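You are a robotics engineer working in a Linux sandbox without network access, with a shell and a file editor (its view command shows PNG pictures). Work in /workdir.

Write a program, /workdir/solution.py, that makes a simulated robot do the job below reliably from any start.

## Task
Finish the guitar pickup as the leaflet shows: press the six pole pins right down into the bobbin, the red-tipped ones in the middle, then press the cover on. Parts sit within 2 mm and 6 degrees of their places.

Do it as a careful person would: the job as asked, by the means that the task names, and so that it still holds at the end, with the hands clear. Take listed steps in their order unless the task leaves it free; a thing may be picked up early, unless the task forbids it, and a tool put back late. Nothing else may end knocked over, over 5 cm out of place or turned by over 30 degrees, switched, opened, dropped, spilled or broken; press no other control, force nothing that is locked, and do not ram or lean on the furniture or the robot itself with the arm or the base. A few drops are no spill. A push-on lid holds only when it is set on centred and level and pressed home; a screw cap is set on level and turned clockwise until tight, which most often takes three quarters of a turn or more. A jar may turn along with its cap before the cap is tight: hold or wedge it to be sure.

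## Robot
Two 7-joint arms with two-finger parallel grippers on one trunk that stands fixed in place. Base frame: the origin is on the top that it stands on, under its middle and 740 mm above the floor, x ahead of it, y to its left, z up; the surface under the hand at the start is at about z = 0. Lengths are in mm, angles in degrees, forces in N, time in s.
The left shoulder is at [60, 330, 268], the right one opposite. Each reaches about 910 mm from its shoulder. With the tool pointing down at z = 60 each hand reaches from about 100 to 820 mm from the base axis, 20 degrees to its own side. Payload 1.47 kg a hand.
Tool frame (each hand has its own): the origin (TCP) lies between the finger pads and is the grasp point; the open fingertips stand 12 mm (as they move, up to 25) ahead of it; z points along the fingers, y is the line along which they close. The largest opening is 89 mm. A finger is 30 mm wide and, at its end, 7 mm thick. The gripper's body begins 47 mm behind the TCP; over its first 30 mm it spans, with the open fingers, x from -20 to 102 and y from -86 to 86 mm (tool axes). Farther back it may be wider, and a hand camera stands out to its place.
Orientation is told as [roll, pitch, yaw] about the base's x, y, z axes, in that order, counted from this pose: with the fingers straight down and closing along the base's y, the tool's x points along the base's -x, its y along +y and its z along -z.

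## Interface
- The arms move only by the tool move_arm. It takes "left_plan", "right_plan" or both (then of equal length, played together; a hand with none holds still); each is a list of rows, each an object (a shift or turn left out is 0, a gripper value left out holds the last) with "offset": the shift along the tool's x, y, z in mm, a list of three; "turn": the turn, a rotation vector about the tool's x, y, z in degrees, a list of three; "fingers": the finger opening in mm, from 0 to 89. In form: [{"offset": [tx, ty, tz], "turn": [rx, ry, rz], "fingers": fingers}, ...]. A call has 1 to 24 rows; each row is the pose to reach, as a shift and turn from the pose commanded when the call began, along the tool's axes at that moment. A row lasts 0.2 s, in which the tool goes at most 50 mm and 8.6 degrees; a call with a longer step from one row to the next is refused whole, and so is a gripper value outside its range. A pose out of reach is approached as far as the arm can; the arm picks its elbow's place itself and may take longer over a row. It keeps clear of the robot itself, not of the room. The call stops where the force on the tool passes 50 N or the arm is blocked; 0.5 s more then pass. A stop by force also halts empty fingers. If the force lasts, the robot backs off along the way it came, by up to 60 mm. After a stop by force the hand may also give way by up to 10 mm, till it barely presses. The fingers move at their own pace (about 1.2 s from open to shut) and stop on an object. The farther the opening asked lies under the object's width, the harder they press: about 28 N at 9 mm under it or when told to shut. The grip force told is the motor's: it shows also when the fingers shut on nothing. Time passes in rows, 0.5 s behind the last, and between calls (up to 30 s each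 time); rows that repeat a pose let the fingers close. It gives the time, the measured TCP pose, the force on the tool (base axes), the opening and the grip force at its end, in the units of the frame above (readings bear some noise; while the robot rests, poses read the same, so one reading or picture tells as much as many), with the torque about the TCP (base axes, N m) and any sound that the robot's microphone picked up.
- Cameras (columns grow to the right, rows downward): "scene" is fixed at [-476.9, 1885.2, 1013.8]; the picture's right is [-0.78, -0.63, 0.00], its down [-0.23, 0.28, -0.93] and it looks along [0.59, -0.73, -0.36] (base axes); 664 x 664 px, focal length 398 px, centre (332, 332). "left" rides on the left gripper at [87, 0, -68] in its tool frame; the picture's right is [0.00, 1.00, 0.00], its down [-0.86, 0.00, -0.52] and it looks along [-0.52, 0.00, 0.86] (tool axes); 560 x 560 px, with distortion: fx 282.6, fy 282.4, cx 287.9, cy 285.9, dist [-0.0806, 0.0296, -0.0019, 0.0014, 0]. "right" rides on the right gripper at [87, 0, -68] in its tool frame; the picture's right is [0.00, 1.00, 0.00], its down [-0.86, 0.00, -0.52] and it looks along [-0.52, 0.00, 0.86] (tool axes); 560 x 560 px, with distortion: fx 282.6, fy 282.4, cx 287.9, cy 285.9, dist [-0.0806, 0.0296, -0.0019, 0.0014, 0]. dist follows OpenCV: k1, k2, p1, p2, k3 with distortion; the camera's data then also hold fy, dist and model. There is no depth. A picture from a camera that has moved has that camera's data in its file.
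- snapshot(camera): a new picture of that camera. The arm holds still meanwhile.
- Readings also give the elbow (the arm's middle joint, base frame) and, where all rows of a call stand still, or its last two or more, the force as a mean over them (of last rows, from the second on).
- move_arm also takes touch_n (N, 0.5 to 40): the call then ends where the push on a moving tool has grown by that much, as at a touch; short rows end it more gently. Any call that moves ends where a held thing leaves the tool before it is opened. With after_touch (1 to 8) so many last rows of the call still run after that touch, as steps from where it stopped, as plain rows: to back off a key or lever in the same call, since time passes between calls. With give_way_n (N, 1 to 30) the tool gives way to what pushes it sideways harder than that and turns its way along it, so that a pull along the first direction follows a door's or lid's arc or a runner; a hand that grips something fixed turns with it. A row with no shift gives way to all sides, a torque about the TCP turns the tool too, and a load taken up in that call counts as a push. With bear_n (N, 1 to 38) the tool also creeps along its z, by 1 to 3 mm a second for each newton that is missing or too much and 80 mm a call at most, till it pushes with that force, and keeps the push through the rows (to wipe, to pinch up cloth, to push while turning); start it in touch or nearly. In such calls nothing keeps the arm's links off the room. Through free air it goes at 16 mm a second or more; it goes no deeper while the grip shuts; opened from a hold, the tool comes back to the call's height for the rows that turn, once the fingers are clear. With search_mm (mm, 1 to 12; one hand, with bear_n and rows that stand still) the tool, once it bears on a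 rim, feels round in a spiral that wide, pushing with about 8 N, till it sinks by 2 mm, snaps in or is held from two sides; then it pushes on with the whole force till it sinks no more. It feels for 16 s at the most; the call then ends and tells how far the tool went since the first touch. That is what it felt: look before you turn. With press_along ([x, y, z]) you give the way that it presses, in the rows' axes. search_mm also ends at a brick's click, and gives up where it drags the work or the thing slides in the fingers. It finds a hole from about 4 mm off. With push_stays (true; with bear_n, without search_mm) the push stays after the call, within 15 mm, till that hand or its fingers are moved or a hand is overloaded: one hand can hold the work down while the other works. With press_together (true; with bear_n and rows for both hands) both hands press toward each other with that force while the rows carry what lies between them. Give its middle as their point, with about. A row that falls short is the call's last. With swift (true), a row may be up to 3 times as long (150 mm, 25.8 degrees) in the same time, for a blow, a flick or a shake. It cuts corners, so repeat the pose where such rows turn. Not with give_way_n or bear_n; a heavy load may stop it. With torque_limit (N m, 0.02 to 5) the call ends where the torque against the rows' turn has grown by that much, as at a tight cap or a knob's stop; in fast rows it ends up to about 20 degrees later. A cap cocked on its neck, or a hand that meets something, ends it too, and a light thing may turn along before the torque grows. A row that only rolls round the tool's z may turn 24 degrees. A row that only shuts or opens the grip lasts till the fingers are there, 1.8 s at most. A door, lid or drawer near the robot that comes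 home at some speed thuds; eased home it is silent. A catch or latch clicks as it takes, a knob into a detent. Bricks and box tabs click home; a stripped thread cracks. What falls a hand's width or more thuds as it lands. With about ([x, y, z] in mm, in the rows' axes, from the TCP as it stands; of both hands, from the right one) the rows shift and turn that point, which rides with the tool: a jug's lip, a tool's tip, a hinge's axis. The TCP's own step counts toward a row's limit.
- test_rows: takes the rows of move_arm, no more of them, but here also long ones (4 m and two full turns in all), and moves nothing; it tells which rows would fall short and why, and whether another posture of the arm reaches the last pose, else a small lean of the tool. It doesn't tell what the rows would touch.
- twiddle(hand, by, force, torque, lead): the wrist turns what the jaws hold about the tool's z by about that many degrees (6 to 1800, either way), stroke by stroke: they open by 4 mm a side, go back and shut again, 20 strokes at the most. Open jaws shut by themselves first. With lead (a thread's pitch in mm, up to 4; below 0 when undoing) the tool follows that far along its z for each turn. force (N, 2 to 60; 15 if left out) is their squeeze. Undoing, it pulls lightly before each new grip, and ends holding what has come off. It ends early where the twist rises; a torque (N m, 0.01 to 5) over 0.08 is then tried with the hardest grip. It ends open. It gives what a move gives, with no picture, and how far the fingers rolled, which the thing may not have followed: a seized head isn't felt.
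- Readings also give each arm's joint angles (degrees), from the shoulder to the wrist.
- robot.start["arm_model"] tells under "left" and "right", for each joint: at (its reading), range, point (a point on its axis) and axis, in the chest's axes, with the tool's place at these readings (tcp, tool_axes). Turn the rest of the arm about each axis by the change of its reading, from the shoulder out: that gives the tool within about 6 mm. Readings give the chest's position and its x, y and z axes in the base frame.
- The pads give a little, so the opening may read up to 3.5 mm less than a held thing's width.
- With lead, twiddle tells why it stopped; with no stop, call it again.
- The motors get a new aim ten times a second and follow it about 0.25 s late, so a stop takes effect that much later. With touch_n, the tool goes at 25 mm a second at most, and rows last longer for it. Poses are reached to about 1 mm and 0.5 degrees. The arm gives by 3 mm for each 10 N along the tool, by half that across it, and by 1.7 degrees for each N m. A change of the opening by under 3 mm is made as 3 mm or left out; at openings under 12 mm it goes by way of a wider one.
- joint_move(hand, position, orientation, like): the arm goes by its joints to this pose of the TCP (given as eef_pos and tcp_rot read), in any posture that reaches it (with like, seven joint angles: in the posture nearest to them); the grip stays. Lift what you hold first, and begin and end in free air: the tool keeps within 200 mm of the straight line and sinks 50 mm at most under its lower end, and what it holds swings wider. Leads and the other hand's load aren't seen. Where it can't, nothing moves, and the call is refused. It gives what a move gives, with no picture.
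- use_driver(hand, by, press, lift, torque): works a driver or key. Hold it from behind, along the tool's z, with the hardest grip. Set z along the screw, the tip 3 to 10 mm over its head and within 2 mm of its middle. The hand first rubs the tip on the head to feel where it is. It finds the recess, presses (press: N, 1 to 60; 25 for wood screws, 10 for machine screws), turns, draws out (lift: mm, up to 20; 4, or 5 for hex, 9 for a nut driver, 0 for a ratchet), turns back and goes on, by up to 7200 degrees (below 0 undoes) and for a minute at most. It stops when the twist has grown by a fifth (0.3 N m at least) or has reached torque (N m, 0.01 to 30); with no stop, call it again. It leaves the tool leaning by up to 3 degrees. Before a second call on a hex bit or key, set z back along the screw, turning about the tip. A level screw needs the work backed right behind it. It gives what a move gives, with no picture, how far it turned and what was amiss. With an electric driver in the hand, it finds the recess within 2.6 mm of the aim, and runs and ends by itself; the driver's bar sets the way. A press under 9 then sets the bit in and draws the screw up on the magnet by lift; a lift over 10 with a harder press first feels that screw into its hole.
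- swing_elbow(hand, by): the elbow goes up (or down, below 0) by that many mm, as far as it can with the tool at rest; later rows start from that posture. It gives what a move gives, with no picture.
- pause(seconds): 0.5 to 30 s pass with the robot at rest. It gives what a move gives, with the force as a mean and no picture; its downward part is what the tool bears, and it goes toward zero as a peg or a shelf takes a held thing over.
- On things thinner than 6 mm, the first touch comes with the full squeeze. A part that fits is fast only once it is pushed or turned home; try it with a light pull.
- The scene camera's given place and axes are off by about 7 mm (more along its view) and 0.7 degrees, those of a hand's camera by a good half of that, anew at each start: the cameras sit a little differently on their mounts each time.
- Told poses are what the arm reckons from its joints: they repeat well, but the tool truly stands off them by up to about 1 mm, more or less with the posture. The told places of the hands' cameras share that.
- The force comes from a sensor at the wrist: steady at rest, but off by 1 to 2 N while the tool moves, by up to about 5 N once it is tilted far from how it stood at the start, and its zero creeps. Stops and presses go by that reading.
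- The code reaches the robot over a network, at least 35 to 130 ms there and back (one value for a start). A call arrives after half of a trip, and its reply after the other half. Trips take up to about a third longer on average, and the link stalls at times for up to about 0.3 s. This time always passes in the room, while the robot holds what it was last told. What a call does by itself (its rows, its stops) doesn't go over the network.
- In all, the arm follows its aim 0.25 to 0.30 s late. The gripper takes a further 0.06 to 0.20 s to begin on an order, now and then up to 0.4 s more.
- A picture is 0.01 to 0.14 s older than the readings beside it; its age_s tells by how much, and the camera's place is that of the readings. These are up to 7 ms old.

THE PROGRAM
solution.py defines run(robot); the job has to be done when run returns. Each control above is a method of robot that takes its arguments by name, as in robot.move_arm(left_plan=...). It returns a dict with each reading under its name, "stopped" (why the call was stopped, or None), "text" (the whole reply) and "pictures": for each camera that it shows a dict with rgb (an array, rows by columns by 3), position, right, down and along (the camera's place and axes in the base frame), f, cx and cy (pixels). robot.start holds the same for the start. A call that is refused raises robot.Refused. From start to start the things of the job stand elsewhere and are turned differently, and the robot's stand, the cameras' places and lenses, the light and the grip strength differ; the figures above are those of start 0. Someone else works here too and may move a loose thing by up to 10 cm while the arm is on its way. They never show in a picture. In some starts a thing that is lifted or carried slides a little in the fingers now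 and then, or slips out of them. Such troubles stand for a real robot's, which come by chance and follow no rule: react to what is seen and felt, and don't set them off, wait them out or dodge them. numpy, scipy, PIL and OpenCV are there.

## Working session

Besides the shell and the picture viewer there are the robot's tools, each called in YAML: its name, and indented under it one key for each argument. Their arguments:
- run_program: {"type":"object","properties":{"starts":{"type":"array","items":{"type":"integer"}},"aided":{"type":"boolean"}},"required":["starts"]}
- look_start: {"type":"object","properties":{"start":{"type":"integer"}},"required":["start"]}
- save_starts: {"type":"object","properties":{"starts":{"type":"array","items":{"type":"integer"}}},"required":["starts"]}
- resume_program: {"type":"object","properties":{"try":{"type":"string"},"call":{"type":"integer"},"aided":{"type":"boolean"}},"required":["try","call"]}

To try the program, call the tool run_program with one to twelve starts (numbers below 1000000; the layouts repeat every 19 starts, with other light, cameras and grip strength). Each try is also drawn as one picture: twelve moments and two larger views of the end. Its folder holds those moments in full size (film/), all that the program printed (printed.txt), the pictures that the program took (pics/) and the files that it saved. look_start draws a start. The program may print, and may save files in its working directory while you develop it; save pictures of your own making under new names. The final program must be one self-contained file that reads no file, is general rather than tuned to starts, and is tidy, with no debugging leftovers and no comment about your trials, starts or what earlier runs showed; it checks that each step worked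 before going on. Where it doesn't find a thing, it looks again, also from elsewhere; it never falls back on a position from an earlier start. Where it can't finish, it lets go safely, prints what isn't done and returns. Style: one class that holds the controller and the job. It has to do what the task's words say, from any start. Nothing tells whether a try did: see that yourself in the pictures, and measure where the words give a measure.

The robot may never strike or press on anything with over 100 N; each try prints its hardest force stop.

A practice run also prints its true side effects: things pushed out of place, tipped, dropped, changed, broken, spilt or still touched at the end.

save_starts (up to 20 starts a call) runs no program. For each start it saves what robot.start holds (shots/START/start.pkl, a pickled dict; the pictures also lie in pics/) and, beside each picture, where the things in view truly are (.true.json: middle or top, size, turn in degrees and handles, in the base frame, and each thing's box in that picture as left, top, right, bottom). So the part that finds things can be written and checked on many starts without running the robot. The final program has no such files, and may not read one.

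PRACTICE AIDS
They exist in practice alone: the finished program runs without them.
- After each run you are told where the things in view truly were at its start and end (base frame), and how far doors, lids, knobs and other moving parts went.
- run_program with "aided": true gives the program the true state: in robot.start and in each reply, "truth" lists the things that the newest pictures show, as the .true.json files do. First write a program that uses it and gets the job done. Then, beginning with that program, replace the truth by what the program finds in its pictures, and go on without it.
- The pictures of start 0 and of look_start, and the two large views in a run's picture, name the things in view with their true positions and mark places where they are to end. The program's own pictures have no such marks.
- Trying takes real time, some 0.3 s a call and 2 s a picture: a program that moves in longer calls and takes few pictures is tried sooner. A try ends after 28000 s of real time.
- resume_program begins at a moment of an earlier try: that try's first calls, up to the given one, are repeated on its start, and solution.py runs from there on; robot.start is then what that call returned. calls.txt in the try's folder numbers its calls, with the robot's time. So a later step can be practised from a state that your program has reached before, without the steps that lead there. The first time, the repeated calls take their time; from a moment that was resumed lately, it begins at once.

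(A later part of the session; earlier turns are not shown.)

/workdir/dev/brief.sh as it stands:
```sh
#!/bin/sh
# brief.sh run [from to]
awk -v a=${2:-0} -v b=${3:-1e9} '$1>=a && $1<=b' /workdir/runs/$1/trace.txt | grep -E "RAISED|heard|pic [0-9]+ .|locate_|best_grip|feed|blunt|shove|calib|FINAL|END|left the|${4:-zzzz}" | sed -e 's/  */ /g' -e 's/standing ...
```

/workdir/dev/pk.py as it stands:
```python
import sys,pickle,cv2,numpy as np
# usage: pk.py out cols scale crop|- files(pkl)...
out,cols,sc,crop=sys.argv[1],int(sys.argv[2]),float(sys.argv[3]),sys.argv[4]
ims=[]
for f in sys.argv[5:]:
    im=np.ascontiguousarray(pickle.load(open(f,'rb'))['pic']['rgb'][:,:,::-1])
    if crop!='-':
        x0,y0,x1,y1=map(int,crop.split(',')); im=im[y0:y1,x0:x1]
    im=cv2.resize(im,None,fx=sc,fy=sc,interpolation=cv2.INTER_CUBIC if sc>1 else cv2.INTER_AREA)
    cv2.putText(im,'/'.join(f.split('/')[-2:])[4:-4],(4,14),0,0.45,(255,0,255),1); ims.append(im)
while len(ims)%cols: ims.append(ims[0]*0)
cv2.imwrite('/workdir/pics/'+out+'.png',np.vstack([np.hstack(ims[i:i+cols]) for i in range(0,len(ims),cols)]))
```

```bash
cd /workdir; W=200 dev/brief.sh 027_start105 | tail -70
```

```text
 935.0 bluntness  -> -0.93
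 944.9 bluntness  -> 1.08
 944.9 best_grip (left, , 5.00) -> None
 944.9 best_grip (left, , 1.00) -> <position=[345. 341.8 25.6] opening=13.00 cost=0.00 width=6.00 skew=0 room=104.55 rating=-2.81 aside=[ 0.2 1. -0. ]>
 984.3 pic 78 plain[346, 420, 3] y-10 t90;
 984.3 locate_pin (plain) -> (<top=[345.4 420.2 6. ] yaw=79.66 kind=plain  pointed=False>, left)
 998.0 bluntness  -> 0.89
1007.9 bluntness  -> -0.74
1007.9 best_grip (left, , 5.00) -> <position=[349.1 440.3 24.3] opening=14 cost=0 width=6.00 room=141.96 rating=-2.94 aside=[ 0.1 0.4 -0. ]>
1046.7 locate_pin (plain) -> (<top=[342.9 416.8 17. ] yaw=90.77 kind=plain standing=True>, left)
1046.7 best_grip (left, , 0.00) -> <position=[342.9 416.8 35.3] opening=14 cost=0.00 width=6.00 room=93.23 rating=-2.77 aside=[ 1. 0. -0.]>
1067.5 mv6 l [343.6, 416.9, 134.7] [-0.2, 0.0, 0.8] F [0.3, -0.6, 0.1] op 0.0 ['heard: thud']
1067.5 measure_block RAISED the plain pin left the fingers
1067.5 fit_pin RAISED the plain pin left the fingers
1068.3 swing l [343.7, 416.9, 134.6] [-0.2, 0.0, 0.8] F [0.3, -0.6, 0.2] op 0.0 stopped: the held thing left the tool 
1068.3 survey RAISED the arm was stopped on its way
1075.8 pic 82 plain[298, 441, 3] y-118 t90;
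1121.2 locate_pin (plain) -> (<top=[296.1 440.8 6. ] yaw=151.39 kind=plain  pointed=False>, left)
1135.4 bluntness  -> -0.95
1145.5 bluntness  -> 0.86
1145.5 best_grip (left, , 5.00) -> None
1145.5 best_grip (left, , 1.00) -> <position=[296.1 440.8 25.6] opening=13.00 cost=0.00 width=6.00 skew=0 room=94.62 rating=-2.40 aside=[ 0.9 -0.5 0. ]>
1166.5 swing l [345.9, 341.7, 134.5] [0.1, 0.2, -100.9] F [0.3, -1.0, 0.1] op 0.0 stopped: the held thing left the tool ['heard: thud']
1166.5 lay_down RAISED the plain pin left the fingers
1166.5 fit_pin RAISED the plain pin left the fingers
1172.3 pic 90 plain[343, 345, 3] y-14 t90;
1206.9 locate_pin (plain) -> (<top=[342.3 345.6 6. ] yaw=76.00 kind=plain  pointed=False>, left)
1220.5 bluntness  -> 0.86
1230.7 bluntness  -> -1.11
1230.7 best_grip (left, , 5.00) -> <position=[347.3 365.4 24.3] opening=14 cost=0 width=6.00 room=130.14 rating=-1.53 aside=[ 0.1 0.4 -0. ]>
1303.4 locate_pin (plain) -> (<top=[182.3 -13.1 38. ] yaw=3.99 kind=plain  pointed=False>, left)
1303.4 best_grip (left, , 5.00) -> None
1303.4 best_grip (left, , 1.00) -> <position=[179.8 -1.4 57.4] opening=24.67 cost=1.28 width=17.00 skew=8 room=11.74 rating=-1.67 aside=[-0.2 1. -0. ]>
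1337.2 pic 104 plain[360, 427, 3] y96 t90;
1347.2 locate_pin (plain) -> (<top=[358.5 426.9 6. ] yaw=5.09 kind=plain  pointed=False>, left)
1359.1 bluntness  -> -0.25
1369.4 bluntness  -> 0.77
1369.4 best_grip (left, , 5.00) -> None
1369.4 best_grip (left, , 1.00) -> <position=[367.4 427.7 25.6] opening=13.00 cost=0.36 width=6.00 skew=0 room=6.00 rating=-2.29 aside=[1. 0.1 0. ]>
1405.8 pic 108 plain[321, 289, 3] y-10 t90;
1405.8 locate_pin (plain) -> (<top=[319. 289.2 6. ] yaw=80.08 kind=plain  pointed=False>, left)
1418.8 bluntness  -> 0.95
1428.6 bluntness  -> -0.91
1428.6 best_grip (left, , 5.00) -> <position=[322.5 309.3 24.3] opening=14 cost=0 width=6.00 room=103.75 rating=-2.69 aside=[ 0.1 0.4 -0. ]>
1448.3 take RAISED the fingers met something beside the plain pin
1448.3 fit_pin RAISED the fingers met something beside the plain pin
1467.8 locate_pin (plain) -> (<top=[319.1 289.4 6. ] yaw=80.14 kind=plain  pointed=False>, left)
1480.4 bluntness  -> 0.94
1490.4 bluntness  -> -1.02
1490.4 best_grip (left, , 5.00) -> <position=[322.6 309.5 24.3] opening=14 cost=0 width=6.00 room=103.75 rating=-2.97 aside=[ 0.1 0.4 -0. ]>
1510.4 take RAISED the fingers met something beside the plain pin
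1510.4 fit_pin RAISED the fingers met something beside the plain pin
1668.7 locate_pin RAISED no plain pin is to be had
1668.7 fit_pin RAISED no plain pin is to be had
1688.5 locate_pin (plain) -> (<top=[319.5 289.4 6. ] yaw=79.72 kind=plain  pointed=False>, left)
1701.3 bluntness  -> 1.01
1711.2 bluntness  -> -0.98
1711.2 best_grip (left, , 5.00) -> <position=[323.2 309.5 24.3] opening=14 cost=0 width=6.00 room=104.51 rating=-1.57 aside=[ 0.1 0.4 -0. ]>
1730.9 take RAISED the fingers met something beside the plain pin
1730.9 fit_pin RAISED the fingers met something beside the plain pin
1890.3 locate_pin RAISED no plain pin is to be had
1890.3 fit_pin RAISED no plain pin is to be had
1916.6 locate_pin (plain) -> (<top=[319.2 289.1 6. ] yaw=80.39 kind=plain  pointed=False>, left)
1929.3 bluntness  -> 0.86
1939.4 bluntness  -> -0.85
1939.4 best_grip (left, , 5.00) -> <position=[322.7 309.2 24.3] opening=14 cost=0 width=6.00 room=103.76 rating=-1.64 aside=[ 0.1 0.4 -0. ]>
1959.2 take RAISED the fingers met something beside the plain pin
1959.2 fit_pin RAISED the fingers met something beside the plain pin
1961.1 END {'left': array([ 4.5, -0.3, 5.3, -0.2, 0.1, -0.1]), 'right': array([ 2.5, -3.5, 0.9, -0.3, -0.1, -0. ])} cpu 205.56415395
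1964.1 FINAL [('clamp', [210.0, -35.0, 29.0], 0), ('plain', [321.0, 289.0, 3.0], 90), ('plain', [346.0, 416.0, 9.0], 0), ('red-t', [215.0, -34.0, 42.0], 0), ('red-t', [205.0, -36.0, 42.0], 0), ('plain
```

```bash
cd /workdir; awk '$1>=1405 && $1<=1450' runs/027_start105/trace.txt | sed -e 's/  */ /g' | cut -c1-200; tail -2 runs/027_start105/trace.txt; python3 dev/pk.py t1 2 1 - runs/027_start105/p104.pkl runs/027_start105/p108.pkl
```

```text
1405.8 swing l [337.9, 363.5, 94.9] [-0.1, 8.1, 79.9] F [0.1, -1.0, 0.0] op 14.8 
1405.8 pic 108 plain[321, 289, 3] y-10 t90;
1405.8 locate_pin (plain) -> (<top=[319. 289.2 6. ] yaw=80.08 kind=plain standing=False pointed=False>, left)
1407.7 mv4 l [337.3, 363.6, 137.0] [-0.1, 8.0, 79.9] F [0.1, -0.8, -0.1] op 14.8 
1411.9 swing l [302.1, 222.4, 138.3] [0.0, -35.2, -99.8] F [-0.4, -0.8, -0.3] op 14.8 
1413.7 mv1 fing=89.0 l [302.1, 222.5, 138.3] [0.1, -35.3, -99.8] F [-0.2, -0.6, -0.3] op 88.9 
1414.7 mv2 l [302.7, 223.1, 106.4] [0.1, -34.8, -99.9] F [-0.3, -1.0, -0.3] op 88.9 
1418.8 mv17 touc=6 l [302.2, 222.3, 32.1] [-0.2, -34.8, -99.9] F [-0.3, -0.8, -0.3] op 88.9 
1418.8 pic 109
1418.8 bluntness (<hand=left position=[320.8 330.8 38.9]>, [320.5 297.6 3. ], [0.2 1. 0. ]) -> 0.95
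1420.9 mv7 l [302.0, 222.5, 138.0] [-0.1, -34.7, -99.9] F [-0.4, -0.8, -0.3] op 88.9 
1423.7 swing l [335.8, 356.4, 138.8] [0.2, -34.9, 79.8] F [1.0, -0.9, 0.6] op 88.9 
1424.8 mv2 l [335.1, 355.6, 106.2] [0.0, -34.9, 80.2] F [1.2, -0.9, 0.9] op 88.9 
1428.6 mv16 touc=6 l [335.9, 355.9, 31.6] [0.0, -34.9, 80.2] F [1.2, -0.8, 0.7] op 88.9 
1428.6 pic 110
1428.6 bluntness (<hand=left position=[316.6 248. 38.1]>, [317.6 280.8 3. ], [-0.2 -1. -0. ]) -> -0.91
1428.6 tell_ends (<top=[319. 289.2 6. ] yaw=80.08 kind=plain standing=False pointed=False>) -> <top=[319. 289.2 6. ] yaw=80.08 kind=plain standing=False pointed=True>
1428.6 best_grip (left, , 5.00) -> <position=[322.5 309.3 24.3] opening=14 cost=0 width=6.00 room=103.75 rating=-2.69 aside=[ 0.1 0.4 -0. ]>
1430.8 mv7 l [335.3, 355.9, 138.1] [-0.3, -35.3, 80.3] F [1.2, -0.7, 0.7] op 88.9 
1432.8 swing l [335.4, 355.5, 189.9] [0.0, 0.1, 80.0] F [0.3, -0.6, 0.0] op 88.9 
1434.8 swing l [322.8, 309.3, 133.1] [-0.1, 68.0, 79.9] F [-0.7, -1.0, -0.6] op 88.9 
1436.8 mv1 fing=14.0 l [322.6, 309.3, 132.9] [0.0, 68.0, 79.9] F [-1.0, -0.9, -0.6] op 14.0 
1437.8 mv2 l [322.2, 309.3, 101.0] [0.0, 68.1, 80.0] F [-0.9, -0.9, -0.4] op 14.0 
1441.4 mv15 touc=6 l [323.0, 310.0, 35.3] [-0.1, 68.0, 80.4] F [-1.0, -0.9, -0.7] op 14.0 
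1442.6 mv13 touc=2.0 l [323.0, 310.0, 33.6] [-0.1, 67.9, 80.4] F [-0.9, -0.9, -0.1] op 14.0 row 3: TOUCH 
1442.6 feel (left, [322.5 309.3 21.3]) -> 12.29
1443.9 mv3 l [322.6, 308.9, 36.9] [-0.1, 68.0, 80.4] F [-0.8, -1.0, -0.7] op 14.0 
1445.5 mv15 touc=2.0 l [322.7, 310.0, 33.8] [-0.1, 68.0, 80.4] F [-0.8, -1.0, -0.3] op 14.0 row 5: TOUCH 
1445.5 feel (left, [322.6 309.9 21.3]) -> 12.49
1446.7 mv3 l [322.9, 309.8, 36.9] [-0.1, 68.0, 80.4] F [-0.8, -1.1, -0.6] op 14.0 
1448.3 mv15 touc=2.0 l [322.3, 310.2, 34.0] [-0.1, 67.9, 80.4] F [-0.5, -0.9, -0.5] op 14.0 row 5: TOUCH 
1448.3 feel (left, [322.7 310.4 21.3]) -> 12.69
1448.3 take RAISED the fingers met something beside the plain pin
1448.3 fit_pin RAISED the fingers met something beside the plain pin
1964.1 pic 167
1964.1 FINAL [('clamp', [210.0, -35.0, 29.0], 0), ('plain', [321.0, 289.0, 3.0], 90), ('plain', [346.0, 416.0, 9.0], 0), ('red-t', [215.0, -34.0, 42.0], 0), ('red-t', [205.0, -36.0, 42.0], 0), ('plain', [146.0, -36.0, 35.0], 89), ('plain', [225.0, -32.0, 41.0], 0), ('cream', [173.0, -227.0, 17.0], 0), ('picku', [202.0, -49.0, 9.0], 0), ('picku', [481.0, -57.0, 133.0], 0)]
```

View /workdir/pics/t1.png

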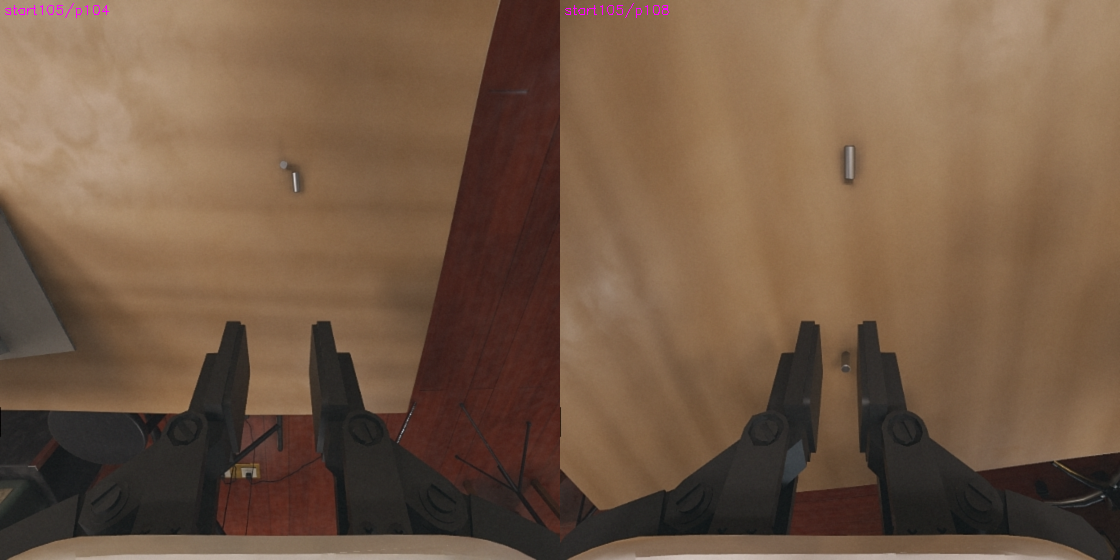

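```bash
cd /workdir; W=230 dev/brief.sh 027_start99 | tail -42; grep -h "feed (" runs/02[3-7]*/trace.txt | grep "8.00, 10.50" | wc -l;  for f in runs/02[3-7]*/trace.txt; do grep -B6 "8.00, 10.50" $f | grep -c sear; done | tr '\n' ' '
```

```text
1422.3 press RAISED the cover doesn't go right down
1422.3 fit_cover RAISED the cover doesn't go right down
1436.5 locate_cover () -> (<top=[246. -22.6 67. ] yaw=97.43 lie=askew>, left)
1436.5 best_grip (left, , 0.50) -> <position=[246. -22.6 81.4] opening=36.00 cost=0.00 width=20.00 room=10.17 rating=-2.91 aside=[-0.1 1. 0. ]>
1454.8 take RAISED the fingers didn't get the cover
1454.8 fit_cover RAISED the fingers didn't get the cover
1472.3 locate_cover () -> (<top=[245.4 -25.3 67. ] yaw=96.12 lie=askew>, left)
1472.3 best_grip (left, , 0.50) -> <position=[245.4 -25.3 81.4] opening=36.00 cost=0.00 width=20.00 room=10.17 rating=-2.86 aside=[-0.1 1. 0. ]>
1489.5 take RAISED the fingers didn't get the cover
1489.5 fit_cover RAISED the fingers didn't get the cover
1510.5 locate_cover () -> (<top=[246.4 -21.4 67. ] yaw=98.13 lie=askew>, left)
1510.5 best_grip (left, , 0.50) -> <position=[246.4 -21.4 82. ] opening=28.00 cost=0.50 width=20.00 room=10.71 rating=-2.40 aside=[ 0.1 -1. 0. ]>
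1525.3 take RAISED the fingers didn't get the cover
1525.3 fit_cover RAISED the fingers didn't get the cover
1543.6 locate_cover () -> (<top=[246.4 -21.5 67. ] yaw=97.22 lie=side>, left)
1551.7 best_grip (left, , 2.00) -> <position=[235.7 -22.9 70.6] opening=84 cost=0.00 width=72.00 room=3.64 rating=-2.81 aside=[-1. -0.1 -0. ]>
1566.6 mv1 fing=62.0 l [234.9, -22.4, 71.8] [-0.3, -13.9, 7.1] F [-0.7, 1.3, 1.7] op 63.2 row 1: the held thing left the tool 
1568.9 take RAISED the fingers didn't get the cover
1568.9 fit_cover RAISED the fingers didn't get the cover
1586.1 locate_cover () -> (<top=[246.3 -21.7 67. ] yaw=97.22 lie=askew>, left)
1586.1 best_grip (left, , 0.50) -> <position=[246.3 -21.7 82. ] opening=28.00 cost=0.50 width=20.00 room=10.71 rating=-2.32 aside=[-0.1 1. 0. ]>
1604.2 take RAISED the fingers didn't get the cover
1604.2 fit_cover RAISED the fingers didn't get the cover
1622.1 locate_cover () -> (<top=[246.5 -25.5 67. ] yaw=98.02 lie=askew>, left)
1622.1 best_grip (left, , 0.50) -> <position=[246.5 -25.5 81.4] opening=36.00 cost=0.00 width=20.00 room=10.17 rating=-2.30 aside=[-0.1 1. 0. ]>
1640.2 take RAISED the fingers didn't get the cover
1640.2 fit_cover RAISED the fingers didn't get the cover
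1661.9 locate_cover () -> (<top=[246.5 -22.1 67. ] yaw=97.33 lie=askew>, left)
1661.9 best_grip (left, , 0.50) -> <position=[245.5 -14.1 81.4] opening=36.00 cost=0.40 width=20.00 room=10.17 rating=-2.56 aside=[-0.1 1. 0. ]>
1678.5 take RAISED the fingers didn't get the cover
1678.5 fit_cover RAISED the fingers didn't get the cover
1686.4 pic 131 cream[243, -26, 43] y92 t0;
1727.3 locate_cover RAISED the cover is not to be seen
1727.3 fit_cover RAISED the cover is not to be seen
1774.0 locate_cover RAISED the cover is not to be seen
1774.0 fit_cover RAISED the cover is not to be seen
1814.6 locate_cover RAISED the cover is not to be seen
1814.6 fit_cover RAISED the cover is not to be seen
1858.6 locate_cover RAISED the cover is not to be seen
1858.6 fit_cover RAISED the cover is not to be seen
1859.9 END {'left': array([ 0.8, 1.5, 1.3, -0.1, 0.3, -0.2]), 'right': array([-1.9, -2.1, 4.8, 0.1, -0.1, -0.1])} cpu 229.559653172
1861.0 FINAL [('clamp', [243.0, -26.0, 29.0], 0), ('plain', [244.0, -52.0, 41.0], 0), ('plain', [243.0, 28.0, 35.0], 90), ('red-t', [243.0, -31.0, 42.0], 0), ('red-t', [243.0, -21.0, 42.0], 0), ('plain', [303.0, 191.0, 3.0], 90), 
15
0 0 0 0 0 1 0 0 1 0 0 1 0 1 1 0 0 2 
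```

```bash
cd /workdir; cat > dev/aim.py <<'E'
import sys,glob,re,numpy as np
np.set_printoptions(precision=2,suppress=True,linewidth=200)
def pose(l):
    m=re.search(r' [lr] (\[.*?\]) (\[.*?\]) F (\[.*?\])',l); return [np.array(eval(x)) for x in m.groups()]
R=[]
for f in sorted(sum([glob.glob('/workdir/runs/%s_start*/trace.txt'%a) for a in sys.argv[1:]],[])):
    L=open(f).read().split('\n'); out=[]
    for i,l in enumerate(L):
        m=re.match(r'\s*[\d.]+ feed \(\[(.*?)\], R, 4.50.*-> True',l)
        if m:
            tgt=np.array(m[1].split(),float); fin=pose(L[i-1] if 'mv' in L[i-1] else L[i-2])
            a=np.radians(fin[1][2]); X=-np.array([np.cos(a),np.sin(a)]); Y=np.array([-np.sin(a),np.cos(a)])
            e=(fin[0]-tgt)[:2]
            if np.abs(e).max()<3.5 and tgt[2]-fin[0][2]>7: out.append((e,np.array([X,Y])))
    R.append(out)
for frame in ('base','tool'):
  for g in (0,0.3,0.5,0.7):
    E=[]
    for out in R:
        aim=np.zeros(2)
        for e,A in out:
            v=e if frame=='base' else A@e
            E.append(np.linalg.norm(v-aim)); aim=aim+g*(v-aim)
    E=np.array(E); print(frame,g,len(E),np.sqrt((E**2).mean()).round(2),(E>1.2).mean().round(2))
E
python3 dev/aim.py 023 024 026 027; grep -h -m2 "the comm" runs/027_start99/calls.txt | cut -c1-400; head -c 1200 runs/027_start99/calls.txt
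```

```text
base 0 89 1.22 0.38
base 0.3 89 1.01 0.12
base 0.5 89 1.02 0.12
base 0.7 89 1.07 0.16
tool 0 89 1.22 0.38
tool 0.3 89 1.16 0.18
tool 0.5 89 1.21 0.2
tool 0.7 89 1.3 0.22
1 1.6 s move_arm
2 3.0 s move_arm
3 5.2 s joint_move
4 7.4 s joint_move
5 7.5 s snapshot
6 10.2 s joint_move
7 10.2 s snapshot
8 11.7 s joint_move
9 11.8 s snapshot
10 13.6 s joint_move
11 13.7 s snapshot
12 15.6 s joint_move
13 15.7 s snapshot
14 19.1 s joint_move
15 19.2 s snapshot
16 20.8 s joint_move
17 20.9 s snapshot
18 22.5 s joint_move
19 22.6 s snapshot
20 32.7 s joint_move
21 32.8 s snapshot
22 34.4 s joint_move
23 34.5 s snapshot
24 37.6 s joint_move
25 37.7 s snapshot
26 39.6 s move_arm
27 42.5 s joint_move
28 44.4 s move_arm
29 45.5 s move_arm
30 48.1 s move_arm
31 50.8 s move_arm
32 52.2 s move_arm
33 53.1 s move_arm
34 55.0 s move_arm
35 59.7 s joint_move
36 59.9 s snapshot
37 61.6 s joint_move
38 62.7 s move_arm
39 63.9 s move_arm
40 66.6 s move_arm
41 69.7 s move_arm
42 71.2 s move_arm
43 72.4 s move_arm
44 73.9 s move_arm
45 75.1 s move_arm
46 76.4 s move_arm
47 82.9 s joint_move
48 83.0 s snapshot
49 84.3 s joint_move
50 85.4 s move_arm
51 86.6 s move_arm
52 89.7 s move_arm
53 93.6 s move_arm
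54 95.5 s move_arm
55 96.9 s move_arm
56 98.5 s joint_move
57 98.6 s snapshot
58 102.0 s joint_move
59 104.4 s joint_move
60 104.5 s snapshot
61 106.3 s joint_move
62 106.5 
```

```bash
cd /workdir; grep -n "pic " runs/027_start99/trace.txt | awk '$2>1380 || $1~/:1[4-9]/' | tail -70 | cut -c1-90 | tr '\n' '|'; for r in 027_start98 027_start100 027_start102 027_start109; do ls runs/$r/p*.pkl | tail -1; done
```

```text
1047:1612.1 pic 120|1049:1614.0 pic 121|1052:1617.2 pic 122|1054:1620.9 pic 123|1058:1622.1 pic 124|1075:1648.0 pic 125|1077:1649.9 pic 126|1080:1653.5 pic 127|1082:1657.7 pic 128|1086:1659.8 pic 129|1089:1661.9 pic 130|1105:1686.4 pic 131 cream[243, -26, 43] y92 t0;|1107:1688.5 pic 132|1110:1692.3 pic 133|1112:1697.6 pic 134|1116:1699.0 pic 135|1119:1701.4 pic 136|1122:1704.2 pic 137|1124:1706.9 pic 138|1127:1711.0 pic 139|1129:1714.9 pic 140|1132:1717.7 pic 141|1134:1720.8 pic 142|1136:1724.1 pic 143|1138:1727.3 pic 144|1143:1730.1 pic 145|1145:1732.7 pic 146|1148:1736.3 pic 147|1150:1741.5 pic 148|1154:1742.8 pic 149|1157:1745.8 pic 150|1160:1748.7 pic 151|1162:1751.0 pic 152|1165:1755.0 pic 153|1167:1758.8 pic 154|1170:1761.6 pic 155|1172:1765.0 pic 156|1174:1768.8 pic 157|1177:1771.5 pic 158|1179:1774.0 pic 159|1184:1776.7 pic 160|1186:1779.0 pic 161|1189:1782.4 pic 162|1191:1787.0 pic 163|1195:1789.1 pic 164|1198:1791.3 pic 165|1201:1794.1 pic 166|1203:1796.3 pic 167|1206:1800.4 pic 168|1208:1804.3 pic 169|1211:1807.2 pic 170|1213:1809.9 pic 171|1215:1812.3 pic 172|1217:1814.6 pic 173|1222:1817.3 pic 174|1224:1819.9 pic 175|1227:1823.5 pic 176|1229:1827.4 pic 177|1233:1828.7 pic 178|1236:1831.0 pic 179|1239:1833.8 pic 180|1241:1836.0 pic 181|1244:1840.0 pic 182|1246:1843.7 pic 183|1249:1846.6 pic 184|1251:1850.0 pic 185|1253:1853.5 pic 186|1256:1856.2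 pic 187|1258:1858.6 pic 188|1264:1861.0 pic 189|runs/027_start98/p049.pkl
runs/027_start100/p092.pkl
runs/027_start102/p053.pkl
runs/027_start109/p058.pkl
```

```bash
cd /workdir; python3 dev/pk.py t1 3 1.4 130,40,450,290 runs/027_start99/p124.pkl runs/027_start99/p134.pkl runs/027_start99/p135.pkl runs/027_start98/p048.pkl runs/027_start100/p091.pkl runs/027_start102/p052.pkl; for r in 98 100 102 109 110 112; do grep -B8 "press (cover" runs/027_start$r/trace.txt | grep -E "feel \(|bear=22" | sed -e 's/  */ /g' | cut -c1-120; done
```

```text
 734.0 feel (left, [241.1 -82.3 69.8]) -> 4.80
 737.8 mv16 bear=22 give=1 l [242.0, -83.4, 73.3] [-0.1, 0.0, 85.8] F [0.5, -0.1, 20.8] op 8.8 ['heard: snap']
1293.5 feel (left, [244.9 -23.6 69.8]) -> 5.10
1297.4 mv16 bear=22 give=1 l [245.5, -24.0, 73.1] [0.1, -0.1, -89.5] F [-0.4, 0.0, 22.6] op 13.3 ['heard: snap']
 826.5 feel (left, [ 270.9 -114.6 69.8]) -> 5.10
 830.2 mv16 bear=22 give=1 l [270.6, -115.0, 73.5] [-0.3, 0.3, 117.1] F [-0.4, -0.2, 22.3] op 13.7 ['heard: snap']
 922.6 feel (left, [224.8 -74.9 69.8]) -> 4.70
 926.4 mv16 bear=22 give=1 l [225.3, -75.7, 73.1] [0.5, 0.1, 11.7] F [0.8, 0.2, 21.3] op 13.7 ['heard: snap']
 727.2 feel (left, [244. -10.2 69.8]) -> 5.30
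 731.0 mv16 bear=22 give=1 l [244.1, -10.8, 73.4] [0.2, 0.0, -90.0] F [0.0, 1.4, 22.4] op 8.8 ['heard: snap']
 856.2 feel (left, [253.7 -18.2 69.8]) -> 5.50
 860.0 mv16 bear=22 give=1 l [254.8, -18.5, 73.7] [0.1, 0.3, 94.2] F [0.4, -0.2, 22.1] op 13.6 ['heard: snap']
```

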